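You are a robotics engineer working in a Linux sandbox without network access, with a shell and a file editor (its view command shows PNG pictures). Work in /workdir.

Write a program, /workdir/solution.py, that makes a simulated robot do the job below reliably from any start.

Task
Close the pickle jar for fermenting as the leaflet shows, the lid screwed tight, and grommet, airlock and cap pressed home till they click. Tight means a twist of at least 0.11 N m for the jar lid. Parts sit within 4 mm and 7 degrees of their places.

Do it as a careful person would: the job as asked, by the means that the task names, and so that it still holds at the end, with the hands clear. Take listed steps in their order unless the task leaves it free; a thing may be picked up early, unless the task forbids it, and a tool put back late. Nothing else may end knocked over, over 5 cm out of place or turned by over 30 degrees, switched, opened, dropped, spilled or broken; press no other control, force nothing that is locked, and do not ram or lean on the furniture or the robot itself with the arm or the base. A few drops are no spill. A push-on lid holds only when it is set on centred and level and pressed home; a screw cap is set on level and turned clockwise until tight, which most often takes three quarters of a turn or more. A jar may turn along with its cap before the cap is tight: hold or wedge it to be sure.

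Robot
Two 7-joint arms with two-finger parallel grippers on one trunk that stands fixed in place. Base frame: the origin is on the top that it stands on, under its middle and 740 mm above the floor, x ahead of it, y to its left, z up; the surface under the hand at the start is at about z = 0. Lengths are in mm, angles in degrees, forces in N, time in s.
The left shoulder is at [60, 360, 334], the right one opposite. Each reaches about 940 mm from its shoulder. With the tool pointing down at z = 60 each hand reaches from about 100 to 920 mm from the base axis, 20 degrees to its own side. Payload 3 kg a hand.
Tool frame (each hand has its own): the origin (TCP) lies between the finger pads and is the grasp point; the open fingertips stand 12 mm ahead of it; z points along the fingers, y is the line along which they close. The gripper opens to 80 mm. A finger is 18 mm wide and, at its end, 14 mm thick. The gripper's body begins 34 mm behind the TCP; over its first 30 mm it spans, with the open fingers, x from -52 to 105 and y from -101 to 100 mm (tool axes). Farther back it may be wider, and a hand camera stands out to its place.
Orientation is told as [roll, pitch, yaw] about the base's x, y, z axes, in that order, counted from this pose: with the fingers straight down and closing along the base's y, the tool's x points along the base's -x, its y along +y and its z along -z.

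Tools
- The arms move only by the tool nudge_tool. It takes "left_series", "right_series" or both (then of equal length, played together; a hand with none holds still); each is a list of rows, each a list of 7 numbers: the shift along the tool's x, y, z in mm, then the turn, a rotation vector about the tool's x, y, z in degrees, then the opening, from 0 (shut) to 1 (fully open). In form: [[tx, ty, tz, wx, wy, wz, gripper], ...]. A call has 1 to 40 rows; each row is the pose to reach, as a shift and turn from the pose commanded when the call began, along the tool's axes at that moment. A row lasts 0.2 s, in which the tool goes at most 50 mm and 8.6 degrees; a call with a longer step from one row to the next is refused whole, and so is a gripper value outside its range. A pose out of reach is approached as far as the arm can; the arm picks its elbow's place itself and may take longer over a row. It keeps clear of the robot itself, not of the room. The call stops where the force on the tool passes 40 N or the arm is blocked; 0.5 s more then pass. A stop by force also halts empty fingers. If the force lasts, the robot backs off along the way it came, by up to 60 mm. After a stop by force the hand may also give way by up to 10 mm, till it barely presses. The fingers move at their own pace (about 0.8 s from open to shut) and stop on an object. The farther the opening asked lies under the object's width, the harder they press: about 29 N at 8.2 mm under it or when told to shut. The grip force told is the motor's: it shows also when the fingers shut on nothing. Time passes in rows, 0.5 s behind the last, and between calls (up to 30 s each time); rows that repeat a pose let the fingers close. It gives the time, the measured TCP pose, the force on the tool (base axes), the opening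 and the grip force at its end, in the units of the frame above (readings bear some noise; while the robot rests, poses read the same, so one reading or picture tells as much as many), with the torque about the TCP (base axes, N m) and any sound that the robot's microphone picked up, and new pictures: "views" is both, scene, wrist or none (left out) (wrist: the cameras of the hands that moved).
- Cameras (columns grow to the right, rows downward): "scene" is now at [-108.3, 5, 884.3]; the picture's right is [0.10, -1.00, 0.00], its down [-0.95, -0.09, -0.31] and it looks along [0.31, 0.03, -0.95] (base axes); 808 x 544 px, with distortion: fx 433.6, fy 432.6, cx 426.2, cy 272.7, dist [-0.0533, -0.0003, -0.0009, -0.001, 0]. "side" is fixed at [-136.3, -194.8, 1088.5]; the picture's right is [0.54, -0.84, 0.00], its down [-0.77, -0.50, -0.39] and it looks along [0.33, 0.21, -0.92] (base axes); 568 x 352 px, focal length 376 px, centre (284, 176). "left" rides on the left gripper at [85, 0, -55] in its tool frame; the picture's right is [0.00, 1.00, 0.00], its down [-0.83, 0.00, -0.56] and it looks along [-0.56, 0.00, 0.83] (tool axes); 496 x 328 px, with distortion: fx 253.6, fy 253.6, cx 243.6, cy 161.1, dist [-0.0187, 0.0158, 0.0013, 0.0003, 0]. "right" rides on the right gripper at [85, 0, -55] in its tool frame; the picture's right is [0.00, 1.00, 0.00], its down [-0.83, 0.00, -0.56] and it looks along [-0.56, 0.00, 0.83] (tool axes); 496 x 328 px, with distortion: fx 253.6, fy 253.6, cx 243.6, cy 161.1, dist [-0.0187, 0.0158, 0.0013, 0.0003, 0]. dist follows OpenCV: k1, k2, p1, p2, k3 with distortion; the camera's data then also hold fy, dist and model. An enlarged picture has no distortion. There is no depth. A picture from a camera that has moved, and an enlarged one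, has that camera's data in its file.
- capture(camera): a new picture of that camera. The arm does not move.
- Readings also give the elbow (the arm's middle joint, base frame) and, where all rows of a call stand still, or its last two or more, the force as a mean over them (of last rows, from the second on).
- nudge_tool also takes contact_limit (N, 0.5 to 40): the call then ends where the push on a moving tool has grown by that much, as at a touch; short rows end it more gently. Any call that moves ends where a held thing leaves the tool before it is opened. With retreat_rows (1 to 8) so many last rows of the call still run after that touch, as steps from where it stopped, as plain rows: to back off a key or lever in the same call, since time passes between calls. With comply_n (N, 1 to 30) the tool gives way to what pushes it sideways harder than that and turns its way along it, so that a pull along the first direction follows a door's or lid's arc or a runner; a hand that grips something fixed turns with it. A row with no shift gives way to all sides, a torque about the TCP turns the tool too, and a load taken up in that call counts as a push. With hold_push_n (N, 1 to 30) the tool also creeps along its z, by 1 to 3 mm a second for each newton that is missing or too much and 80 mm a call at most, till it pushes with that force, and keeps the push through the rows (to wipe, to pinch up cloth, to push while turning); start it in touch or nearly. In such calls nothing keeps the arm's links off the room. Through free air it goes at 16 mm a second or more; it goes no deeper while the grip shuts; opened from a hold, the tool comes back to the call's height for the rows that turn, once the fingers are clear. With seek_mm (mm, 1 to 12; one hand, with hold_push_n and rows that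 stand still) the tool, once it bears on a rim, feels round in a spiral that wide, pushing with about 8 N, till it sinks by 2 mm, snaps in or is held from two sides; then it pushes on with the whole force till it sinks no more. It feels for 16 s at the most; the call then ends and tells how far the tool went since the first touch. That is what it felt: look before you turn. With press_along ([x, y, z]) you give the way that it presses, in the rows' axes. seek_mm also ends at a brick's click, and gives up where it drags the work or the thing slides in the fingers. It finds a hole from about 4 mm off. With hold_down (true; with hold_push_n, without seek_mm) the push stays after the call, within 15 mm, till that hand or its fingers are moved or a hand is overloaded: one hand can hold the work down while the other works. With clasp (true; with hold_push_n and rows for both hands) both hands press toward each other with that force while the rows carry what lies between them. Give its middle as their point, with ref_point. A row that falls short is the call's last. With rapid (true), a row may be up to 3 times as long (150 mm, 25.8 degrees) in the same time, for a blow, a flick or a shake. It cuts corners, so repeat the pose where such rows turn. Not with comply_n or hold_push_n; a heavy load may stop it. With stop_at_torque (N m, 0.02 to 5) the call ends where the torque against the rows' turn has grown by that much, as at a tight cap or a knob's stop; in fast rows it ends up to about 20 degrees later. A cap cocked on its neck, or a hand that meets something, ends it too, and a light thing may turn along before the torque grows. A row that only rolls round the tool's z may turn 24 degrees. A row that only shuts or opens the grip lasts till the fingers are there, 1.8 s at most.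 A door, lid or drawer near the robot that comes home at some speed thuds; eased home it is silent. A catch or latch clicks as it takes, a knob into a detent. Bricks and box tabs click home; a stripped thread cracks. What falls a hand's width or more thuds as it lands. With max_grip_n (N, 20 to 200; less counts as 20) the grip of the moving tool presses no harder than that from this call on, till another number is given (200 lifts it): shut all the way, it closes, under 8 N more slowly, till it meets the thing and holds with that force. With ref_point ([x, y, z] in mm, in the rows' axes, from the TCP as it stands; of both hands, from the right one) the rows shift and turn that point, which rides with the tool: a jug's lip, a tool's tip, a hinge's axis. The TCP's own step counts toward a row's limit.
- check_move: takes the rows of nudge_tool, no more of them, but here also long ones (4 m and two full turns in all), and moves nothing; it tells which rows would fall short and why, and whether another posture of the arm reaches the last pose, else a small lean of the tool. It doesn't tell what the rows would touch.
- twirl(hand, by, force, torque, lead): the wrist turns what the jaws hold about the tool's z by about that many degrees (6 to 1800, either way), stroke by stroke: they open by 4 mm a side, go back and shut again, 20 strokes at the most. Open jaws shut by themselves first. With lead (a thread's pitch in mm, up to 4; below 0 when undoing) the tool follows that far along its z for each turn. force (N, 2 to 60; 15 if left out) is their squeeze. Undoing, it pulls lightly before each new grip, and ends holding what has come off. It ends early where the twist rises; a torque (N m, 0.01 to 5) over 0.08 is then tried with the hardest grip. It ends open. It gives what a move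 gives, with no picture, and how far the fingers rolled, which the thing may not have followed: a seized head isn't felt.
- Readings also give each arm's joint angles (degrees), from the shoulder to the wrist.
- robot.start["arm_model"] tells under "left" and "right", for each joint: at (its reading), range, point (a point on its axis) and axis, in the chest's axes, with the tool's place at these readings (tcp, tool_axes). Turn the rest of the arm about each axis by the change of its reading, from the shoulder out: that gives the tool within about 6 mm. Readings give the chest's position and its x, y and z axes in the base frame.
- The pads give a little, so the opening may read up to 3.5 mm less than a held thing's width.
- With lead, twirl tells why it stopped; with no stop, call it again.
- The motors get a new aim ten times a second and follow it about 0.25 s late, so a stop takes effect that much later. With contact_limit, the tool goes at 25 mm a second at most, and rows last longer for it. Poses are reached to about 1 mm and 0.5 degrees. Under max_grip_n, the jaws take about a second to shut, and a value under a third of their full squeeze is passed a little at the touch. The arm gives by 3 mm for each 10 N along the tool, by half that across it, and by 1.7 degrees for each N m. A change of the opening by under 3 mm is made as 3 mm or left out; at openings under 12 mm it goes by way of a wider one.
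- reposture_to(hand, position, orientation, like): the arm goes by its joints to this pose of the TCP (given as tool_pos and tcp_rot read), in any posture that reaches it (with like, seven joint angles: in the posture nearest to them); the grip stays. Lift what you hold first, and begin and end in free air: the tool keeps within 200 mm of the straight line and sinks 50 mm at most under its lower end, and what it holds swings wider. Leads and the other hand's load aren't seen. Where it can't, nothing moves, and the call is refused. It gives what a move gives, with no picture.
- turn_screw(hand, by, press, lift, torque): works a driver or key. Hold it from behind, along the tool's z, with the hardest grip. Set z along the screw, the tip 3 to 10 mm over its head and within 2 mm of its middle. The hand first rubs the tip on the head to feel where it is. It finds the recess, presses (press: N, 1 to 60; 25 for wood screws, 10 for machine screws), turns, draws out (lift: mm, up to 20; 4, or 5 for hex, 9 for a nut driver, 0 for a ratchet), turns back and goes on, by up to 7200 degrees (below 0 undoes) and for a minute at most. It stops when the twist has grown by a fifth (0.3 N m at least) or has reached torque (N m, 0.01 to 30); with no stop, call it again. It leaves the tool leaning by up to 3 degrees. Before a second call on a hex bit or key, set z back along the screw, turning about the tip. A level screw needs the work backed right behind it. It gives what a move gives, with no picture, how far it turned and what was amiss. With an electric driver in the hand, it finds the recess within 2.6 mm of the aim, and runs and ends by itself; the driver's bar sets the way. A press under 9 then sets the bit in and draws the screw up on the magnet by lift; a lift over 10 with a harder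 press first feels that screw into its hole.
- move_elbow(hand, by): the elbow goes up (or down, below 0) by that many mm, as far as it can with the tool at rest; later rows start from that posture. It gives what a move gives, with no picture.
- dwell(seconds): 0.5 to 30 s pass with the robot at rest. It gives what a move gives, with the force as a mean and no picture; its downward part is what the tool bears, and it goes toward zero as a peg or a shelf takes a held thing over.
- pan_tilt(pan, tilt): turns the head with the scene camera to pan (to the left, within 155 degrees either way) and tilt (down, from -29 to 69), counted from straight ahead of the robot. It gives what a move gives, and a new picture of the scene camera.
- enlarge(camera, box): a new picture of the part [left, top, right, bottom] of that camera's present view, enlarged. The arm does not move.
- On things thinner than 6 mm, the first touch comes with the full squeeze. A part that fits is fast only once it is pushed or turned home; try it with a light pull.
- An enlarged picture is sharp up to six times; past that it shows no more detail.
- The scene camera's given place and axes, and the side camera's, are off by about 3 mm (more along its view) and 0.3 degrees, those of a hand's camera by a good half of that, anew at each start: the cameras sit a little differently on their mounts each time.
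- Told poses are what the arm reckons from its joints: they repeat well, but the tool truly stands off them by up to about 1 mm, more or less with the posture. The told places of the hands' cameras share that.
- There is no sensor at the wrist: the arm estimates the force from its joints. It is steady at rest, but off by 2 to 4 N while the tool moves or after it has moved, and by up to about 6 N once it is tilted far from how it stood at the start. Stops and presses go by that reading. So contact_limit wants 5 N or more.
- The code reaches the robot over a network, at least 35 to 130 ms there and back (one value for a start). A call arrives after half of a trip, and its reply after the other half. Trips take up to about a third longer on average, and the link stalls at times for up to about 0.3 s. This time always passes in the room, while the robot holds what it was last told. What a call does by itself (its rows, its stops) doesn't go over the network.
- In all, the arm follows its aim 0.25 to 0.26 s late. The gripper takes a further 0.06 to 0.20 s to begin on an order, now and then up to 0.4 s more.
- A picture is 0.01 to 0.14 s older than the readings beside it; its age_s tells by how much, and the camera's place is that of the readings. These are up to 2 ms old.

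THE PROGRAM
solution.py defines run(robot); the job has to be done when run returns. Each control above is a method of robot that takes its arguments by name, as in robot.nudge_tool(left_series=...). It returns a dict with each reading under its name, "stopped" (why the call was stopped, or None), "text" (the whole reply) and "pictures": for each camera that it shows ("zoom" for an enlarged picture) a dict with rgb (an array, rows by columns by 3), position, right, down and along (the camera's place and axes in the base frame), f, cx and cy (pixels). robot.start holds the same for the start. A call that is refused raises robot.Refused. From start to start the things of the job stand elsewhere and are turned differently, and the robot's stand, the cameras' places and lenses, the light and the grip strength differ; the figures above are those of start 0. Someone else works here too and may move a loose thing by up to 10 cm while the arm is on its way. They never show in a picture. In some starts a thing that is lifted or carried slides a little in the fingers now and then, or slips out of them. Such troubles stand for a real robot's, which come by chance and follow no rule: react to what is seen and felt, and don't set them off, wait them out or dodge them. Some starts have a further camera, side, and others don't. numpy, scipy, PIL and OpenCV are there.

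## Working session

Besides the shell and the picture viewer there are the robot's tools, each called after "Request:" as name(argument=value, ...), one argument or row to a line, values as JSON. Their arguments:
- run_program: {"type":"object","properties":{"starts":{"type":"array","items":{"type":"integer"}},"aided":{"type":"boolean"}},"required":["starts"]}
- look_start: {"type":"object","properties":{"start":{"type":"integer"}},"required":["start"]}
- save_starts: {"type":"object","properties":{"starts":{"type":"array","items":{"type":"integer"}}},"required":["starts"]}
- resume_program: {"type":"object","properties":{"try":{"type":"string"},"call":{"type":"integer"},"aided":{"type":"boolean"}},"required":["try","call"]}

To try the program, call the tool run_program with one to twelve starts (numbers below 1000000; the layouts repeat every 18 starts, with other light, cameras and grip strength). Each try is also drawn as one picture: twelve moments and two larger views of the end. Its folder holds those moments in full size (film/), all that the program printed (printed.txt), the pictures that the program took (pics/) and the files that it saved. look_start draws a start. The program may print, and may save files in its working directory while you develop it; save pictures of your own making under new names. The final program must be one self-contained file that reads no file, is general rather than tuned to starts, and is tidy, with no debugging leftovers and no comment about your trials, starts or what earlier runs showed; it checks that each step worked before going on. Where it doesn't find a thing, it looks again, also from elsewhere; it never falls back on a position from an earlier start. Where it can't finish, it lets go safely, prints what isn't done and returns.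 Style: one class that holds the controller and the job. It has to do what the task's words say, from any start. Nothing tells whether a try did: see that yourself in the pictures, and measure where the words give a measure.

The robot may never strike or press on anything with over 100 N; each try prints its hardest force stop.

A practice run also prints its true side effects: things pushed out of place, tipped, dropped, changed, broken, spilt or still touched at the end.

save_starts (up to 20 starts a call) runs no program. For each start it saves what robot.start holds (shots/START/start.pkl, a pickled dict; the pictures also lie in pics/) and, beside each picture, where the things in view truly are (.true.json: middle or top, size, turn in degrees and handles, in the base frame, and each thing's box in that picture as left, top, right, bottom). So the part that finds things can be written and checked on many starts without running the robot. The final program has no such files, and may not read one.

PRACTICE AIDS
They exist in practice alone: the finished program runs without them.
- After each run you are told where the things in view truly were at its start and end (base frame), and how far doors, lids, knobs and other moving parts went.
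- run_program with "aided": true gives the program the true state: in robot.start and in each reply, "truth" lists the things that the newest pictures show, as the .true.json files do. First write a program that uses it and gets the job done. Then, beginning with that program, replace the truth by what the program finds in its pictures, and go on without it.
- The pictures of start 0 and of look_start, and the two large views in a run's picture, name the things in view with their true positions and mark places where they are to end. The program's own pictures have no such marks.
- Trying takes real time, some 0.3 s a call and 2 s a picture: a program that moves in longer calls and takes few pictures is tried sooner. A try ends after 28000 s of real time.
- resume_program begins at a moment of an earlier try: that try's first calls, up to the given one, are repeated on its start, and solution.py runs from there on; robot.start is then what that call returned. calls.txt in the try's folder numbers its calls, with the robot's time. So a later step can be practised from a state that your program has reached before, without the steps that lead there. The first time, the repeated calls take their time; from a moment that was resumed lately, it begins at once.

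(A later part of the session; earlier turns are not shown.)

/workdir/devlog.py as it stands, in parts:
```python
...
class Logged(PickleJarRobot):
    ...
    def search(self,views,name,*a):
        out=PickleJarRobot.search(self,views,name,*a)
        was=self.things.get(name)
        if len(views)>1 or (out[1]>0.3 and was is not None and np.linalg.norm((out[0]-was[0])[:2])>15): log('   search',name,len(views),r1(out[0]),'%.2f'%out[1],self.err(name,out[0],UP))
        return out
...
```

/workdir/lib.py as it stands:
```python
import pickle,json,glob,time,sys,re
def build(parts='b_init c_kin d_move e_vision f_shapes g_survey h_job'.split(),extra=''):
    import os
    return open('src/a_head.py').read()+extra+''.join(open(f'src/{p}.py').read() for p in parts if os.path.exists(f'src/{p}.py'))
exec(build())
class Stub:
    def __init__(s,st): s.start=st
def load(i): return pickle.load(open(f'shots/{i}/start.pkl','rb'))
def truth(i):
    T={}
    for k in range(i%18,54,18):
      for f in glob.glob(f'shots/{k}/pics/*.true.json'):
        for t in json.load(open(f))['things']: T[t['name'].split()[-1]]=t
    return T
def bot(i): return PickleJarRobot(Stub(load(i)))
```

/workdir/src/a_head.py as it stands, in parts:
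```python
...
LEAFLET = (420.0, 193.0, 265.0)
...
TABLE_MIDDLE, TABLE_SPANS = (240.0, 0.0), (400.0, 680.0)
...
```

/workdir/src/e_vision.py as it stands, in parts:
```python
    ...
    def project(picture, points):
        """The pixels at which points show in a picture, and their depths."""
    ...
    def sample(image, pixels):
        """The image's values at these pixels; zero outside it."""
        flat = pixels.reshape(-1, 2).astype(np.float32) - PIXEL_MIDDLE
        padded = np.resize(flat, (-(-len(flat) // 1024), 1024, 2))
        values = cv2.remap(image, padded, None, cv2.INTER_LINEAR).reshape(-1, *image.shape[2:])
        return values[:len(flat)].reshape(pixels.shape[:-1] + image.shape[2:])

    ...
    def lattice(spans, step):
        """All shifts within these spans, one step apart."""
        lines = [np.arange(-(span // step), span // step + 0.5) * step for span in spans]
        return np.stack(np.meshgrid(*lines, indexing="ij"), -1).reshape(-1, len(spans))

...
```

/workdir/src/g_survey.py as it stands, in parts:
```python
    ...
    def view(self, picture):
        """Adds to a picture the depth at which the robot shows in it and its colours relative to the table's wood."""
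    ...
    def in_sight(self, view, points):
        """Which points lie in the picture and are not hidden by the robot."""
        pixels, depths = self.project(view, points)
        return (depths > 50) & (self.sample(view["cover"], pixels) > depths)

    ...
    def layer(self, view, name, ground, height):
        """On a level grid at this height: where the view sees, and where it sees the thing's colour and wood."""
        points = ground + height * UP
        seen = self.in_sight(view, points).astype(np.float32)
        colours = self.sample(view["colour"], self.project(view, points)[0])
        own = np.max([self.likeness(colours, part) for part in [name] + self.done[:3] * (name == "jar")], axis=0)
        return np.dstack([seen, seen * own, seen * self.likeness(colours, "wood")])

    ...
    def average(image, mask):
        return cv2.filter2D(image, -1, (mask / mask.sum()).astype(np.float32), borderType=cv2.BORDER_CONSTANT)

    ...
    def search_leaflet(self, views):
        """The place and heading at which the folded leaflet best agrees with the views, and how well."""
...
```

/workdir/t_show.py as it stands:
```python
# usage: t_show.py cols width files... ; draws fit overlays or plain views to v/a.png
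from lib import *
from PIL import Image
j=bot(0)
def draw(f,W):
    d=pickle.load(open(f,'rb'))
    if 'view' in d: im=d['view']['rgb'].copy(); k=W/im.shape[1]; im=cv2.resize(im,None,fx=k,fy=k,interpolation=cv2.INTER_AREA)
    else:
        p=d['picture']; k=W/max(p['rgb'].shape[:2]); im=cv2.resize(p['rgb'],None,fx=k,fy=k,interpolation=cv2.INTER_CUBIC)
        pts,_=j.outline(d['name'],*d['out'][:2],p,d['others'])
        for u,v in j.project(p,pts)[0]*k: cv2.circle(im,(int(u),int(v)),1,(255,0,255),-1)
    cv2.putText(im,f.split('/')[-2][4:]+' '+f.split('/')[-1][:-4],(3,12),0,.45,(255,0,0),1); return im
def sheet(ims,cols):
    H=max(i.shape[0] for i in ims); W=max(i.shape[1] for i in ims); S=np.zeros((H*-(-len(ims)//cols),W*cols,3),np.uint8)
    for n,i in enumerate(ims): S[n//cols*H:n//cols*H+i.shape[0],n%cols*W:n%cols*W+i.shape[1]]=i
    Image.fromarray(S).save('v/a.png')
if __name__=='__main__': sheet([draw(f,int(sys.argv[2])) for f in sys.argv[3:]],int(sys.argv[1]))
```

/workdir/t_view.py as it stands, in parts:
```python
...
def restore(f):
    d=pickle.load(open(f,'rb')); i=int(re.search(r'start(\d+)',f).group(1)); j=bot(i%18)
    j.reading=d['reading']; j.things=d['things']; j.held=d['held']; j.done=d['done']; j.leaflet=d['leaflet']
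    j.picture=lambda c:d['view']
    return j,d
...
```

View /workdir/v/a.png

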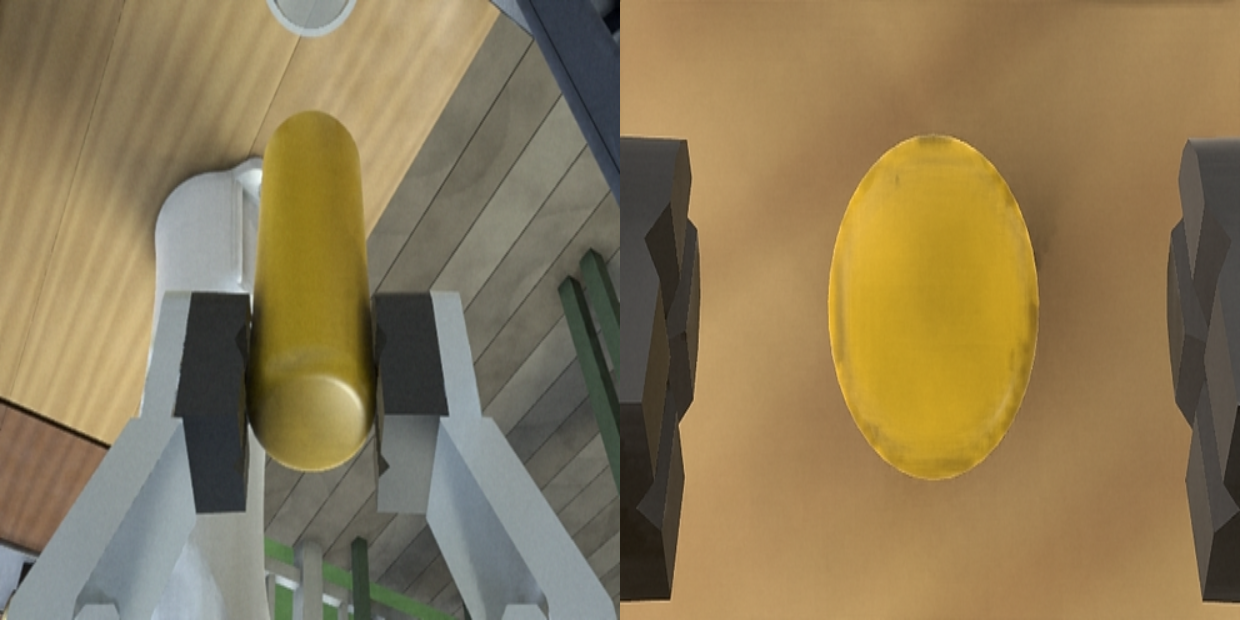

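```bash
cd /workdir && python3 - <<'F'
import pickle,glob
for f in sorted(glob.glob('runs/018_start9/*.pkl'),key=lambda f:int(''.join(c for c in f.split('/')[-1] if c.isdigit())))[:26]:
    d=pickle.load(open(f,'rb')); t=d['truth'].get('leaflet')
    print(f.split('/')[-1], d.get('reading',{}).get('time'), t and (t['centre'],t['yaw']))
F
head -75 runs/018_start9/log.txt | grep -v -E "search|FIT" | cut -c1-130
```

```text
view001.pkl 11.5 ([458.0, 284.0, 133.0], -76.0)
view002.pkl 17.0 ([458.0, 284.0, 133.0], -76.0)
view003.pkl 17.0 ([458.0, 284.0, 133.0], -76.0)
view004.pkl 17.0 ([458.0, 284.0, 133.0], -76.0)
view005.pkl 31.3 ([458.0, 284.0, 133.0], -76.0)
view006.pkl 34.2 ([458.0, 284.0, 133.0], -76.0)
fit007_press.pkl None ([458.0, 284.0, 133.0], -76.0)
fit008_press.pkl None ([458.0, 284.0, 133.0], -76.0)
fit009_press.pkl None ([458.0, 284.0, 133.0], -76.0)
view010.pkl 51.4 ([458.0, 284.0, 133.0], -76.0)
fit011_press.pkl None ([458.0, 284.0, 133.0], -76.0)
fit012_jar.pkl None ([458.0, 284.0, 133.0], -76.0)
fit013_jar.pkl None ([458.0, 284.0, 133.0], -76.0)
fit014_jar.pkl None ([458.0, 284.0, 133.0], -76.0)
fit015_press.pkl None ([458.0, 284.0, 133.0], -76.0)
fit016_press.pkl None ([458.0, 284.0, 133.0], -76.0)
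view017.pkl 83.9 ([458.0, 284.0, 133.0], -76.0)
view018.pkl 87.0 ([458.0, 284.0, 133.0], -76.0)
fit019_weight.pkl None ([458.0, 284.0, 133.0], -76.0)
fit020_weight.pkl None ([458.0, 284.0, 133.0], -76.0)
fit021_weight.pkl None ([458.0, 284.0, 133.0], -76.0)
view022.pkl 107.8 ([458.0, 284.0, 133.0], -76.0)
fit023_weight.pkl None ([458.0, 284.0, 133.0], -76.0)
view024.pkl 129.0 ([463.0, 286.0, 133.0], -75.0)
view025.pkl 132.2 ([463.0, 286.0, 133.0], -75.0)
fit026_weight.pkl None ([463.0, 286.0, 133.0], -75.0)
== survey
   2.9 nudge r [533.7, -291.0, 400.1] [0.0, -0.1, -0.1] F [0.2, 2.1, -1.0] Mz -0.04 w 80.1 0.0  
   4.1 nudge l [684.9, 126.0, 400.2] [0.0, 0.1, 0.1] F [0.5, 0.9, -1.2] Mz -0.05 w 80.1 0.0  
   6.8 repos l [384.8, 477.7, 762.3] [0.1, 0.1, 19.8] F [0.9, 1.5, -1.2] Mz -0.06 w 80.1 0.0  
  11.5 repos r [270.7, -229.7, 469.6] [0.1, 33.9, 0.1] F [-0.6, 3.3, 1.5] Mz 0.01 w 80.1 0.0  
   plan ('right', 'park', 20.0, 'room', 74, [-105.0, 48.5, 142.7, 131.3, -0.3, 112.6, 53.5])
  17.0 repos r [270.4, 230.7, 469.2] [-0.1, 34.0, 0.2] F [-2.3, 0.7, 1.0] Mz -0.01 w 80.1 0.1  
   plan ('right', 'park', 20.0, 'room', 61, [18.7, 38.4, 66.2, 68.7, -1.1, 99.5, 81.1])
== mount press
== pick_up press
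  30.1 repos r [188.3, 131.8, 399.9] [-0.2, -0.2, -110.1] F [-1.7, 2.1, -1.7] Mz -0.03 w 80.1 0.1  
   plan ('right', 'park', 20.0, 'room', 22, [75.4, -9.2, 0.0, 118.9, 0.0, 70.3, -174.6])
  31.3 nudge r [188.3, 131.8, 399.7] [-0.1, -0.2, -110.1] F [-1.8, 2.0, -1.8] Mz -0.01 w 36.4 0.0 {'max_grip_n': 200} 
  34.2 nudge r [188.8, 133.1, 102.9] [0.0, 0.1, -110.1] F [-0.4, 1.3, -0.2] Mz 0.08 w 36.4 0.1  
  35.6 nudge r [191.6, 131.4, 59.7] [0.0, 0.0, -109.6] F [-0.8, 2.5, -0.4] Mz -0.04 w 36.4 0.0  
  36.3 nudge r [190.6, 131.8, 58.6] [0.0, 0.0, -110.1] F [-0.1, -0.2, -1.2] Mz 0.02 w 36.4 0.1  
  38.4 nudge r [191.5, 131.1, 32.7] [0.0, 0.0, -110.1] F [-0.3, 1.6, 0.7] Mz 0.11 w 36.4 0.1 {'contact_limit': 8} 
  40.0 nudge r [191.5, 131.0, 32.7] [0.0, 0.0, -110.1] F [-0.2, 1.5, 0.7] Mz 0.11 w 12.9 41.7 {'max_grip_n': 200} 
  41.5 nudge r [191.6, 130.9, 59.5] [0.0, -0.1, -110.1] F [-1.7, 1.4, -0.8] Mz -0.04 w 12.9 42.1  
== insert press
  45.3 nudge r [188.0, 131.9, 102.9] [0.0, -0.1, -110.1] F [-0.8, 0.0, -1.2] Mz 0.05 w 12.9 42.1  
  47.7 nudge r [186.3, 130.7, 400.0] [0.0, 0.1, -110.1] F [-1.3, 2.8, -1.4] Mz -0.04 w 12.9 42.7  
  51.4 repos r [196.0, 8.2, 399.5] [0.1, 1.2, 120.4] F [-1.3, 2.2, -1.1] Mz 0.11 w 12.9 41.5  
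   plan ('right', 'park', 20.0, 'room', 60, [70.8, -29.5, -0.5, 137.7, -1.1, 72.5, -49.3])
  53.4 nudge r [196.2, 8.2, 257.7] [-0.3, 1.1, 119.4] F [0.1, 0.7, -0.8] Mz 0.0 w 12.9 41.7  
  55.7 nudge r [194.7, 4.7, 233.6] [0.0, 0.6, 119.4] F [-1.9, 1.5, 0.7] Mz 0.05 w 12.9 41.1 {'contact_limit': 8} 
  57.4 nudge r [195.4, 4.9, 217.1] [0.3, 0.2, 119.4] F [-1.6, 1.0, -1.2] Mz 0.04 w 12.9 41.9 {'contact_limit': 8} 
  58.9 nudge r [195.3, 5.4, 206.0] [0.0, 0.6, 119.4] F [-1.6, 1.1, -0.4] Mz -0.06 w 12.9 42.3 {'contact_limit': 8} 
  65.1 nudge r [195.7, 5.8, 158.2] [0.0, 0.6, 119.4] F [-1.5, 1.5, 0.5] Mz -0.09 w 12.9 42.0 {'contact_limit': 6.0} [": the force 
  66.0 nudge r [195.6, 5.7, 158.1] [0.0, 0.6, 119.4] F [-1.3, 1.3, -0.3] Mz -0.1 w 23.0 0.0 {'max_grip_n': 200} 
  67.8 nudge r [195.7, 5.6, 208.2] [0.0, 0.6, 119.4] F [-1.5, 1.5, -1.3] Mz 0.03 w 23.0 0.1  
== inspect right press
== mount weight
== pick_up weight
  71.4 nudge r [196.0, 8.2, 257.6] [-0.2, 1.4, 120.3] F [-1.0, 1.9, -0.2] Mz 0.04 w 23.0 0.0  
  73.0 nudge r [196.1, 7.6, 400.2] [0.1, 1.3, 119.8] F [-1.1, -0.3, -1.4] Mz 0.09 w 23.0 0.0  
  77.9 repos r [119.6, -699.2, 763.0] [0.0, 0.1, -80.1] F [-0.9, 1.2, -0.3] Mz -0.05 w 23.0 0.0  
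  81.9 repos l [167.2, -200.0, 399.6] [0.1, -14.8, -120.1] F [0.6, 0.7, -1.7] Mz 0.01 w 80.1 0.1  
   plan ('left', 'park', 80.0, 'room', 20, [-17.2, 27.8, 103.7, 116.3, -21.5, 59.3, -25.6])
  83.9 nudge l [166.5, -199.7, 399.6] [0.0, -14.9, -120.1] F [1.2, 0.2, -1.6] Mz -0.02 w 46.1 0.0 {'max_grip_n': 200} 
  87.0 nudge l [56.5, -201.6, 99.5] [0.0, -15.1, -120.0] F [0.1, 0.8, 0.1] Mz 0.03 w 46.1 0.1  
  88.4 nudge l [54.2, -205.9, 55.8] [0.0, -15.1, -120.0] F [-0.5, 1.6, -0.2] Mz 0.03 w 46.1 0.0  
  89.2 nudge l [54.9, -206.4, 55.8] [0.0, -15.1, -120.0] F [-0.8, 1.5, 0.2] Mz 0.06 w 46.1 0.1  
  91.3 nudge l [54.4, -207.0, 30.0] [0.0, -14.6, -119.9] F [0.2, 1.8, 0.1] Mz 0.01 w 46.1 0.1 {'contact_limit': 8} 
  92.7 nudge l [54.3, -207.1, 29.8] [0.0, -14.6, -120.0] F [0.3, 2.7, 0.8] Mz 0.01 w 25.3 42.2 {'max_grip_n': 200} 
  94.2 nudge l [54.3, -207.2, 55.9] [0.0, -14.6, -119.9] F [-1.1, 1.6, -0.3] Mz 0.12 w 25.3 41.7  
== set_down
 101.3 nudge l [56.6, -198.9, 98.8] [-0.1, -15.1, -119.9] F [0.7, 1.3, -1.7] Mz 0.09 w 25.3 41.9  
 104.0 nudge l [166.5, -200.3, 400.5] [0.1, -15.2, -120.1] F [1.4, 1.1, -1.7] Mz -0.03 w 25.3 42.4  
   REFUSED reposture_to it found no way there; nothing moved
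 107.8 repos l [340.8, 60.3, 400.4] [0.2, -13.8, -165.0] F [0.1, 0.5, -3.3] Mz 0.02 w 25.3 42.2  
   plan ('left', 'park', 80.0, 'room', 47, [-5.8, -29.5, 39.6, 129.2, 27.7, 85.8, -141.5])
 110.8 nudge l [340.5, 61.2, 99.7] [-0.3, -13.5, -164.8] F [-1.8, 0.0, -0.5] Mz 0.0 w 25.3 42.0  
```

```bash
cd /workdir && sed -n 96,125p runs/018_start9/log.txt | cut -c1-150; python3 - <<'F'
from lib import *
j=bot(9)
d=pickle.load(open('runs/018_start9/view022.pkl','rb')); print(d['leaflet'])
F
```

```text
 143.2 nudge l [340.4, 60.7, 400.1] [-0.1, -0.2, -110.1] F [0.8, 1.1, -1.6] Mz -0.02 w 25.5 42.1  
 145.5 repos l [194.9, 5.2, 399.9] [0.0, 1.3, -119.9] F [0.9, 0.5, -1.3] Mz -0.03 w 25.5 41.9  
   plan ('left', 'park', 80.0, 'room', 51, [70.4, -31.7, -0.7, 139.4, -1.4, 73.2, -49.7])
 147.5 nudge l [195.3, 4.1, 253.0] [0.1, 1.3, -119.8] F [0.9, 1.3, -0.5] Mz -0.07 w 25.5 41.9  
   FIT030 weight [195.9, 5.1, 224.6] moved [0.3, 0.5, -0.3] lean 3.0 q 0.53 err [-0.5, 0.4, 0.1] tilt 1
   FIT031 jar [194.6, 5.4, 0.0] moved [-0.8, 0.0, 0.0] lean 0.0 q 0.51 err [-0.4, 0.4, 0.0] tilt 0
 149.9 nudge l [194.2, 6.0, 228.8] [-0.2, -1.6, -120.0] F [0.5, 0.4, -1.1] Mz 0.05 w 25.5 42.1 {'contact_limit': 8} 
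   FIT032 press [195.4, 6.1, 125.0] moved [0.8, 0.8, -0.0] lean 0.0 q 0.43 err [0.4, 0.1, 0.0] tilt 0
 151.6 nudge l [196.1, 6.6, 211.6] [0.2, -2.1, -120.0] F [1.0, 1.3, -1.5] Mz 0.02 w 25.5 42.1 {'contact_limit': 8} 
 152.4 nudge l [195.7, 5.8, 212.5] [-0.3, -1.5, -120.0] F [0.1, 2.2, -1.2] Mz 0.04 w 25.5 41.9 {'contact_limit': 8} 
   FIT033 press [195.2, 6.1, 125.0] moved [-0.1, -0.0, 0.0] lean 0.0 q 0.41 err [0.2, 0.1, 0.0] tilt 0
   FIT034 weight [195.4, 5.7, 183.9] moved [-0.0, -0.0, -0.1] lean 0.6 q 0.53 err [-0.6, -0.5, -0.6] tilt 2
 153.9 nudge l [195.1, 6.9, 201.4] [0.2, -2.1, -120.0] F [1.2, -0.1, 0.0] Mz 0.06 w 25.5 41.7 {'contact_limit': 8} 
 154.7 nudge l [195.1, 6.9, 201.6] [0.2, -2.1, -120.0] F [1.2, -0.2, 0.1] Mz 0.07 w 25.5 41.9 {'contact_limit': 8} 
 155.4 nudge l [195.7, 6.4, 201.9] [-0.3, -2.0, -119.9] F [0.7, -0.4, -1.2] Mz 0.02 w 25.5 41.9 {'contact_limit': 8} 
 161.0 nudge l [195.8, 5.9, 157.2] [-0.3, -1.9, -120.0] F [-0.4, 2.2, 0.3] Mz -0.04 w 25.5 41.5 {'contact_limit': 6.0} [": the force on the tool chang
 162.0 nudge l [195.5, 5.9, 157.4] [-0.3, -1.9, -119.9] F [-2.7, 3.0, 1.3] Mz -0.04 w 33.2 0.1 {'max_grip_n': 200} 
 163.7 nudge l [196.2, 6.3, 207.4] [-0.3, -2.0, -119.9] F [0.7, 0.6, -0.2] Mz 0.03 w 35.5 0.1  
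== inspect left weight
   FIT035 weight [194.9, 5.2, 128.0] moved [-0.3, -0.8, -0.0] lean 0.0 q 0.50 err [-0.1, 0.2, 0.5] tilt 0
== mount lid
== pick_up lid
 167.1 nudge l [194.8, 5.8, 253.1] [0.1, 1.1, -120.5] F [2.2, 1.2, 0.3] Mz -0.02 w 35.5 0.0  
 168.7 nudge l [195.3, 4.0, 399.9] [-0.2, 1.3, -120.0] F [-0.9, 1.9, -1.0] Mz 0.01 w 35.5 0.0  
 173.6 repos l [119.8, 699.2, 762.5] [-0.1, 0.0, 80.1] F [2.2, 0.3, 0.0] Mz 0.04 w 35.5 0.0  
 178.0 repos r [172.1, 192.2, 399.9] [0.0, -0.1, 110.0] F [-1.1, 2.8, -0.5] Mz 0.04 w 23.0 0.1  
   plan ('right', 'park', 80.0, 'room', 21, [20.7, 0.9, 57.9, 107.8, -0.8, 71.7, -31.1])
 179.7 nudge r [173.9, 191.9, 400.3] [0.0, 0.0, 110.2] F [-2.0, 1.6, -0.9] Mz -0.06 w 63.9 0.1 {'max_grip_n': 200} 
 182.9 nudge r [63.9, 192.1, 100.3] [0.0, 0.2, 109.6] F [-0.3, 2.2, 0.2] Mz 0.0 w 63.9 0.1  
   FIT038 lid [66.6, 192.5, 0.0] moved [2.6, 0.5, 0.0] lean 0.0 q 0.63 err [1.6, -0.5, 0.0] tilt 0
(np.float64(320.0), np.float64(-740.0), 176)
```

```bash
cd /workdir && cat t_view.py; cat > t_leaf.py <<'F'
from t_view import *
import os
for r in sorted(glob.glob(sys.argv[1])):
    fs=sorted(glob.glob(r+'/view*.pkl')); V=[]; t0=None
    for f in fs[:4]:
        d=pickle.load(open(f,'rb'))
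        if V and len(V)>=2 and d['reading']['time']!=t0: break
        t0=d['reading']['time']; j,v=restore(f)[:2]; V.append(v)
    t=d['truth'].get('leaflet') or truth(int(r.split('start')[1]))['leaflet']
    L,s=j.search_leaflet(V)
    print(r,len(V),np.round(L),'%.2f'%s,t['centre'][:2],t['yaw']%180)
F
python3 t_leaf.py 'runs/018_*' 2>&1 | tail -15
```

```text
from lib import *
def restore(f):
    d=pickle.load(open(f,'rb')); i=int(re.search(r'start(\d+)',f).group(1)); j=bot(i%18)
    j.reading=d['reading']; j.things=d['things']; j.held=d['held']; j.done=d['done']; j.leaflet=d['leaflet']
    j.picture=lambda c:d['view']
    return j,d
if __name__=='__main__':
  for f in sys.argv[1:]:
    j,d=restore(f); v=j.view(d['view']); print(f,'uncovered',(v['cover']>0).mean(),j.search([v],'press',j.things['press'][0][:2],(125,125)))
    v=j.look(['right'])[0]; print('   with leaflet',(v['cover']>0).mean(),j.search([v],'press',j.things['press'][0][:2],(125,125)))
Traceback (most recent call last):
  File "/workdir/t_leaf.py", line 10, in <module>
    L,s=j.search_leaflet(V)
        ~~~~~~~~~~~~~~~~^^^
  File "<string>", line 718, in search_leaflet
  File "<string>", line 678, in layer
  File "<string>", line 645, in in_sight
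  File "<string>", line 442, in project
KeyError: 'position'
```

```bash
cd /workdir && cat > t_leaf.py <<'F'
from t_view import *
def first_views(r):
    fs=sorted(glob.glob(r+'/view*.pkl')); V=[]; t0=None
    for f in fs[:4]:
        j,d=restore(f)
        if V and len(V)>=2 and d['reading']['time']!=t0: break
        t0=d['reading']['time']; V.append(j.view(d['view']))
    return j,d,V
if __name__=='__main__':
  for r in sorted(glob.glob(sys.argv[1])):
    j,d,V=first_views(r)
    t=d['truth'].get('leaflet') or truth(int(r.split('start')[1]))['leaflet']
    L,s=j.search_leaflet(V)
    print(r,len(V),np.round(L),'%.2f'%s,t['centre'][:2],t['yaw']%180)
F
python3 t_leaf.py 'runs/018_*' 2>&1 | tail -15;  python3 t_show.py 2 600 runs/018_start9/view00[1-4].pkl
```

```text
runs/018_start0 4 [450. 290.  84.] 1.26 [444.0, 295.0] 83.0
runs/018_start1 4 [420. 310.  88.] 1.32 [421.0, 316.0] 87.0
runs/018_start10 4 [470. 210.  80.] 1.14 [468.0, 224.0] 75.0
runs/018_start17 4 [510. 240.  84.] 0.89 [504.0, 241.0] 84.0
runs/018_start2 4 [440. 310.  80.] 1.33 [432.0, 312.0] 80.0
runs/018_start3 4 [430. 280.  84.] 1.39 [424.0, 283.0] 88.0
runs/018_start4 4 [510. 270.  92.] 1.10 [514.0, 272.0] 90.0
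Traceback (most recent call last):
  File "/workdir/t_leaf.py", line 12, in <module>
    t=d['truth'].get('leaflet') or truth(int(r.split('start')[1]))['leaflet']
                                   ~~~~~~~~~~~~~~~~~~~~~~~~~~~~~~~^^^^^^^^^^^
KeyError: 'leaflet'
```

```bash
cd /workdir && sed -i "s/truth(int(r.split('start')\[1\]))\['leaflet'\]/truth(int(r.split('start')[1])).get('leaflet',dict(centre=[0,0],yaw=0))/" t_leaf.py && python3 t_leaf.py 'runs/018_start[5-9]' 2>&1 | tail -15; python3 t_show.py 2 600 runs/018_start9/view00[1-4].pkl
```

```text
runs/018_start5 4 [-220. -460.   92.] 1.35 [0, 0] 0
runs/018_start6 4 [490. 330.  80.] 1.42 [491.0, 339.0] 81.0
runs/018_start7 4 [430. 410.  84.] 1.17 [422.0, 408.0] 84.0
runs/018_start8 4 [160. -10.  92.] 1.51 [158.0, -10.0] 91.0
runs/018_start9 4 [ 320. -740.  176.] 0.94 [458.0, 284.0] 104.0
```

View /workdir/v/a.png

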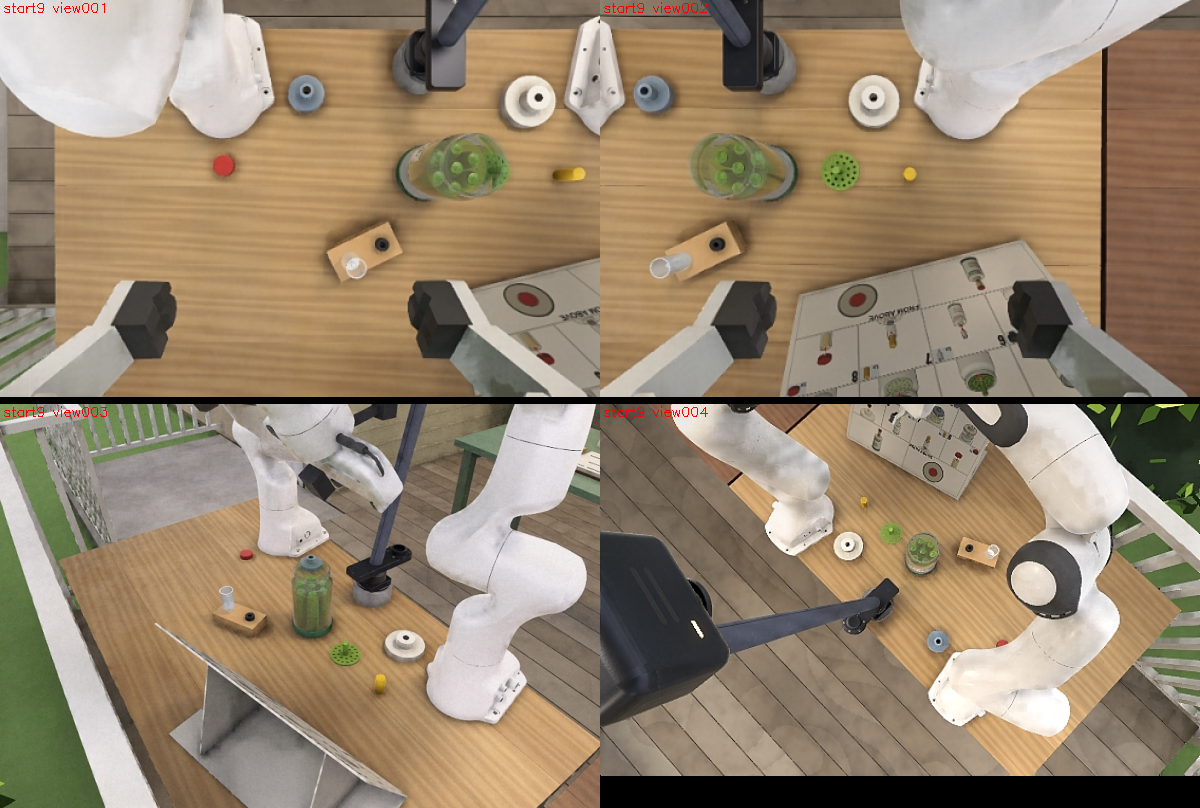

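```bash
cd /workdir && sed -n 1,25p t_find.py && cat > t_leaf2.py <<'F'
from t_leaf import *
def comps(self,views):
    ground, local = self.ground(TABLE_MIDDLE, np.add(TABLE_SPANS, 200), 10), self.ground((0, 0), (270, 270), 10)
    shares = np.array([0.02, 0.3, 0.6, 0.85])
    layers = np.array([[self.layer(view, "leaflet", ground, share * LEAFLET[2]) for view in views] for share in shares])
    den=(layers[..., 0].sum(axis=1) + 0.5)
    P=layers[...,1].sum(1)/den; W=layers[...,2].sum(1)/den; S=layers[...,0].sum(1)/den
    wood = layers[0, ..., 2].max(axis=0); out=[]
    for heading in range(0, 180, 4):
        along, across = np.moveaxis(np.abs(Rotation.from_euler("z", -heading, degrees=True).apply(local.reshape(-1, 3)).reshape(local.shape)[..., :2]) - np.divide(LEAFLET[:2], 2), -1, 0)
        out.append([np.mean([self.average(level, np.maximum(along, across + share * LEAFLET[1] / 2) < 0) for share, level in zip(shares, X)], axis=0) for X in (P,W,S)]+[self.average(wood, np.abs(np.maximum(along, across) - 20) < 15)])
    return ground,np.array(out)
R={}
for r in sorted(glob.glob('runs/018_*')):
    j,d,V=first_views(r); i=int(r.split('start')[1])
    t=d['truth'].get('leaflet') or truth(i).get('leaflet',dict(centre=[-215,-455],yaw=92))
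    R[r]=(t,)+comps(j,V)
pickle.dump(R,open('/tmp/leaf.pkl','wb'))
F
python3 t_leaf2.py && cat > t_leaf3.py <<'F'
import pickle,numpy as np
R=pickle.load(open('/tmp/leaf.pkl','rb'))
for nm,fn in dict(old=lambda P,W,S,G:P-2*W+G, a=lambda P,W,S,G:(P+S-3*W)*G, b=lambda P,W,S,G:(.5*P+S-3*W)*G**2,c=lambda P,W,S,G:(P+S-4*W)*G).items():
    print(nm)
    for r,(t,g,o) in R.items():
        s=fn(*np.moveaxis(o,1,0)); near=np.linalg.norm(g[...,:2]-t['centre'][:2],axis=-1)<70
        a=np.where(near,s,-9); b=np.where(np.linalg.norm(g[...,:2]-t['centre'][:2],axis=-1)>200,s,-9)
        ia=np.unravel_index(a.argmax(),a.shape); ib=np.unravel_index(b.argmax(),b.shape)
        print(' ',r[14:],'%.2f %.2f'%(a.max(),b.max()),(g[ia[1:]][:2]-t['centre'][:2]),(ia[0]*4-t['yaw']+90)%180-90,*( [o[ia[0],:,ia[1],ia[2]].round(2),o[ib[0],:,ib[1],ib[2]].round(2)] if nm=='old' else []))
F
python3 t_leaf3.py
```

```text
from lib import *
from multiprocessing import Pool
def views_of(f,start=True):
    i=int(re.search(r'start(\d+)',f).group(1)); j=bot(i); st=j.reading; V=[]
    for h in HANDS: j.calibrate(h,st['pictures'][h])
    if start:
        for c,p in st['pictures'].items():
            if c!='side': V.append(j.view(j.mounted(c,p) if c in HANDS else p))
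    for c,p,r in pickle.load(open(f,'rb')):
        j.reading=r; V.append(j.view(j.mounted(c,p) if c in HANDS else p))
    return i,j,[v for v in V if v is not None]
def one(f):
    i,j,V=views_of(f); T=truth(i); t0=time.time()
    L,s=j.search_leaflet(V); t=T.get('leaflet',dict(centre=(0,0),yaw=0))
    out='%3d leaf %.2f (%4.0f %4.0f %3.0f)|'%(i,s,L[0]-t['centre'][0],L[1]-t['centre'][1],(L[2]-t['yaw']+90)%180-90)
    if s>0.6:
        j.leaflet=L
        for v in V: j.cover_leaflet(v)
    for n in SLICES:
        p,s=j.search(V,n); g,S=j.dbg; tp=np.array(T[n]['centre'][:2])
        far=np.linalg.norm(g[...,:2]-tp,axis=-1)>SLICES[n][0]+25
        out+=' %s %2.0f %.2f/%.2f'%(n[:3],np.linalg.norm(p[:2]-tp),S[~far].max(),S[far].max())
        j.things[n]=(p,UP)
        for v in V: j.cover_thing(v,n,p,UP)
    return out+' %.1fs'%(time.time()-t0)
old
  0 1.26 0.84 [ 6. -5.] 1.0 [0.73 0.02 0.83 0.56] [0.54 0.06 0.71 0.43]
  1 1.32 0.87 [-1. -6.] 1.0 [0.71 0.02 0.8  0.66] [0.54 0.06 0.68 0.44]
  10 1.14 0.78 [  2. -14.] 5.0 [0.67 0.09 0.82 0.65] [0.54 0.12 0.77 0.49]
  17 0.89 0.76 [ 6. -1.] 0.0 [0.51 0.2  0.78 0.78] [0.42 0.11 0.59 0.55]
  2 1.33 0.91 [ 8. -2.] 0.0 [0.67 0.02 0.77 0.68] [0.49 0.02 0.57 0.46]
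  3 1.39 1.02 [ 6. -3.] -4.0 [0.72 0.01 0.81 0.7 ] [0.57 0.05 0.69 0.54]
  4 1.10 0.86 [-4. -2.] 2.0 [0.59 0.01 0.66 0.53] [0.67 0.05 0.76 0.28]
  5 1.35 0.99 [-5. -5.] 0 [0.62 0.03 0.72 0.79] [0.6  0.13 0.79 0.65]
  6 1.42 0.89 [-1. -9.] -1.0 [0.7  0.02 0.8  0.75] [0.48 0.06 0.63 0.53]
  7 1.17 0.84 [8. 2.] 0.0 [0.56 0.14 0.81 0.89] [0.53 0.02 0.79 0.35]
  8 1.51 0.91 [2. 0.] 1.0 [0.79 0.01 0.88 0.74] [0.59 0.06 0.7  0.45]
  9 0.90 0.94 [12.  6.] -4.0 [0.55 0.12 0.75 0.59] [0.61 0.06 0.79 0.45]
a
  0 0.86 0.47 [-4. -5.] 1.0
  1 0.95 0.48 [-1. -6.] 1.0
  10 0.80 0.46 [ 2. -4.] 5.0
  17 0.54 0.38 [16. -1.] 4.0
  2 0.95 0.49 [ 8. -2.] 0.0
  3 1.04 0.64 [ 6. -3.] -4.0
  4 0.65 0.44 [-4. -2.] 2.0
  5 0.99 0.65 [-5. -5.] 0
  6 1.09 0.51 [-1. -9.] -1.0
  7 0.85 0.45 [8. 2.] 0.0
  8 1.21 0.51 [2. 0.] 1.0
  9 0.56 0.56 [12.  6.] -4.0
b
  0 0.37 0.17 [-4. -5.] 1.0
  1 0.48 0.17 [-1. -6.] 1.0
  10 0.38 0.17 [ 2. -4.] 5.0
  17 0.26 0.15 [ 6. -1.] 0.0
  2 0.49 0.18 [ 8. -2.] 0.0
  3 0.56 0.30 [ 6. -3.] -4.0
  4 0.26 0.14 [-14.  -2.] 2.0
  5 0.59 0.30 [-5. -5.] 0
  6 0.62 0.23 [-1. -9.] -1.0
  7 0.54 0.13 [8. 2.] 0.0
  8 0.68 0.20 [2. 0.] 1.0
  9 0.23 0.20 [12.  6.] -4.0
c
  0 0.84 0.43 [-4. -5.] 1.0
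  1 0.94 0.45 [-1. -6.] 1.0
  10 0.74 0.40 [  2. -14.] 5.0
  17 0.43 0.33 [ 16. -11.] 8.0
  2 0.94 0.46 [ 8. -2.] 0.0
  3 1.03 0.60 [ 6. -3.] -4.0
  4 0.64 0.43 [-4. -2.] 2.0
  5 0.97 0.57 [-5. -5.] 0
  6 1.07 0.47 [-1. -9.] -1.0
  7 0.72 0.44 [18.  2.] -4.0
  8 1.20 0.47 [2. 0.] 1.0
  9 0.49 0.52 [12.  6.] -4.0
```

```bash
cd /workdir && cat > t_leaf4.py <<'F'
from t_leaf import *
for r in sorted(glob.glob('runs/018_*')):
    j,d,V=first_views(r); i=int(r.split('start')[1])
    t=d['truth'].get('leaflet') or truth(i).get('leaflet',dict(centre=[-215,-455],yaw=92))
    pts=Rotation.from_euler('z',t['yaw'],degrees=True).apply(np.c_[j.lattice((180,25),10),np.full(37*5,80)])+[*t['centre'][:2],0]
    o=''
    for v in V:
        s=j.in_sight(v,pts)
        if s.sum()>20: o+=' %s'%np.median(j.sample(v['colour'],j.project(v,pts[s])[0]),0).round(2)
    p,s=j.search(V,'jar'); g,S=j.dbg; tp=np.array(truth(i)['jar']['centre'][:2]); far=np.linalg.norm(g[...,:2]-tp,axis=-1)>70
    print(i,o,'jar %.2f/%.2f'%(S[~far].max(),S[far].max()),'dist',round(np.linalg.norm(tp-t['centre'][:2])))
for i in range(18):
    T=truth(i)
    if 'leaflet' in T: print(i,np.subtract(T['leaflet']['centre'],T['jar']['centre'])[:2],end=' ')
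F
python3 t_leaf4.py
```

```text
0  [-0.16  0.26  0.19] [-0.16  0.27  0.2 ] [-0.16  0.27  0.26] [-0.17  0.27  0.28] jar 0.51/0.20 dist 412
1  [-0.16  0.27  0.15] [-0.16  0.28  0.2 ] [-0.16  0.27  0.27] [-0.17  0.27  0.16] jar 0.47/0.22 dist 368
10  [-0.17  0.29  0.17] [-0.17  0.29  0.16] [-0.15  0.27 -0.13] [-0.16  0.27  0.22] jar 0.31/0.08 dist 396
17  [-0.16  0.27  0.18] [-0.19  0.29 -0.23] [-0.16  0.26  0.19] jar 0.35/0.21 dist 405
2  [-0.16  0.27  0.14] [-0.16  0.27  0.17] [-0.16  0.27  0.25] jar 0.42/0.21 dist 365
3  [-0.17  0.28  0.2 ] [-0.18  0.29  0.2 ] [-0.18  0.29  0.24] [-0.16  0.27  0.18] jar 0.39/0.11 dist 369
4  [-0.17  0.29  0.18] [-0.18  0.29  0.21] jar 0.46/0.16 dist 430
5  [-0.15  0.24  0.13] [-0.16  0.27  0.3 ] jar 0.40/0.09 dist 436
6  [-0.17  0.28  0.22] [-0.18  0.3   0.27] [-0.19  0.3   0.33] [-0.2   0.26  0.26] jar 0.34/0.12 dist 419
7  [-0.18  0.29  0.31] [-0.14  0.25 -0.31] [-0.18  0.3   0.37] jar 0.35/0.10 dist 426
8  [-0.17  0.28  0.37] [-0.17  0.28  0.35] [-0.17  0.28  0.37] [-0.17  0.29  0.37] jar 0.40/0.16 dist 340
9  [-0.15  0.25  0.04] [-0.15  0.26  0.06] [-0.18  0.29 -0.2 ] [-0.15  0.26  0.03] jar 0.41/0.17 dist 383
0 [280. 301.] 1 [256. 264.] 2 [259. 257.] 3 [284. 235.] 4 [324. 282.] 6 [295. 297.] 7 [193. 380.] 8 [-246. -235.] 9 [263. 279.] 10 [320. 234.] 11 [382. 226.] 12 [267. 261.] 13 [294. 268.] 14 [237. 134.] 15 [271. 393.] 16 [245. 388.] 17 [326. 240.] 
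```

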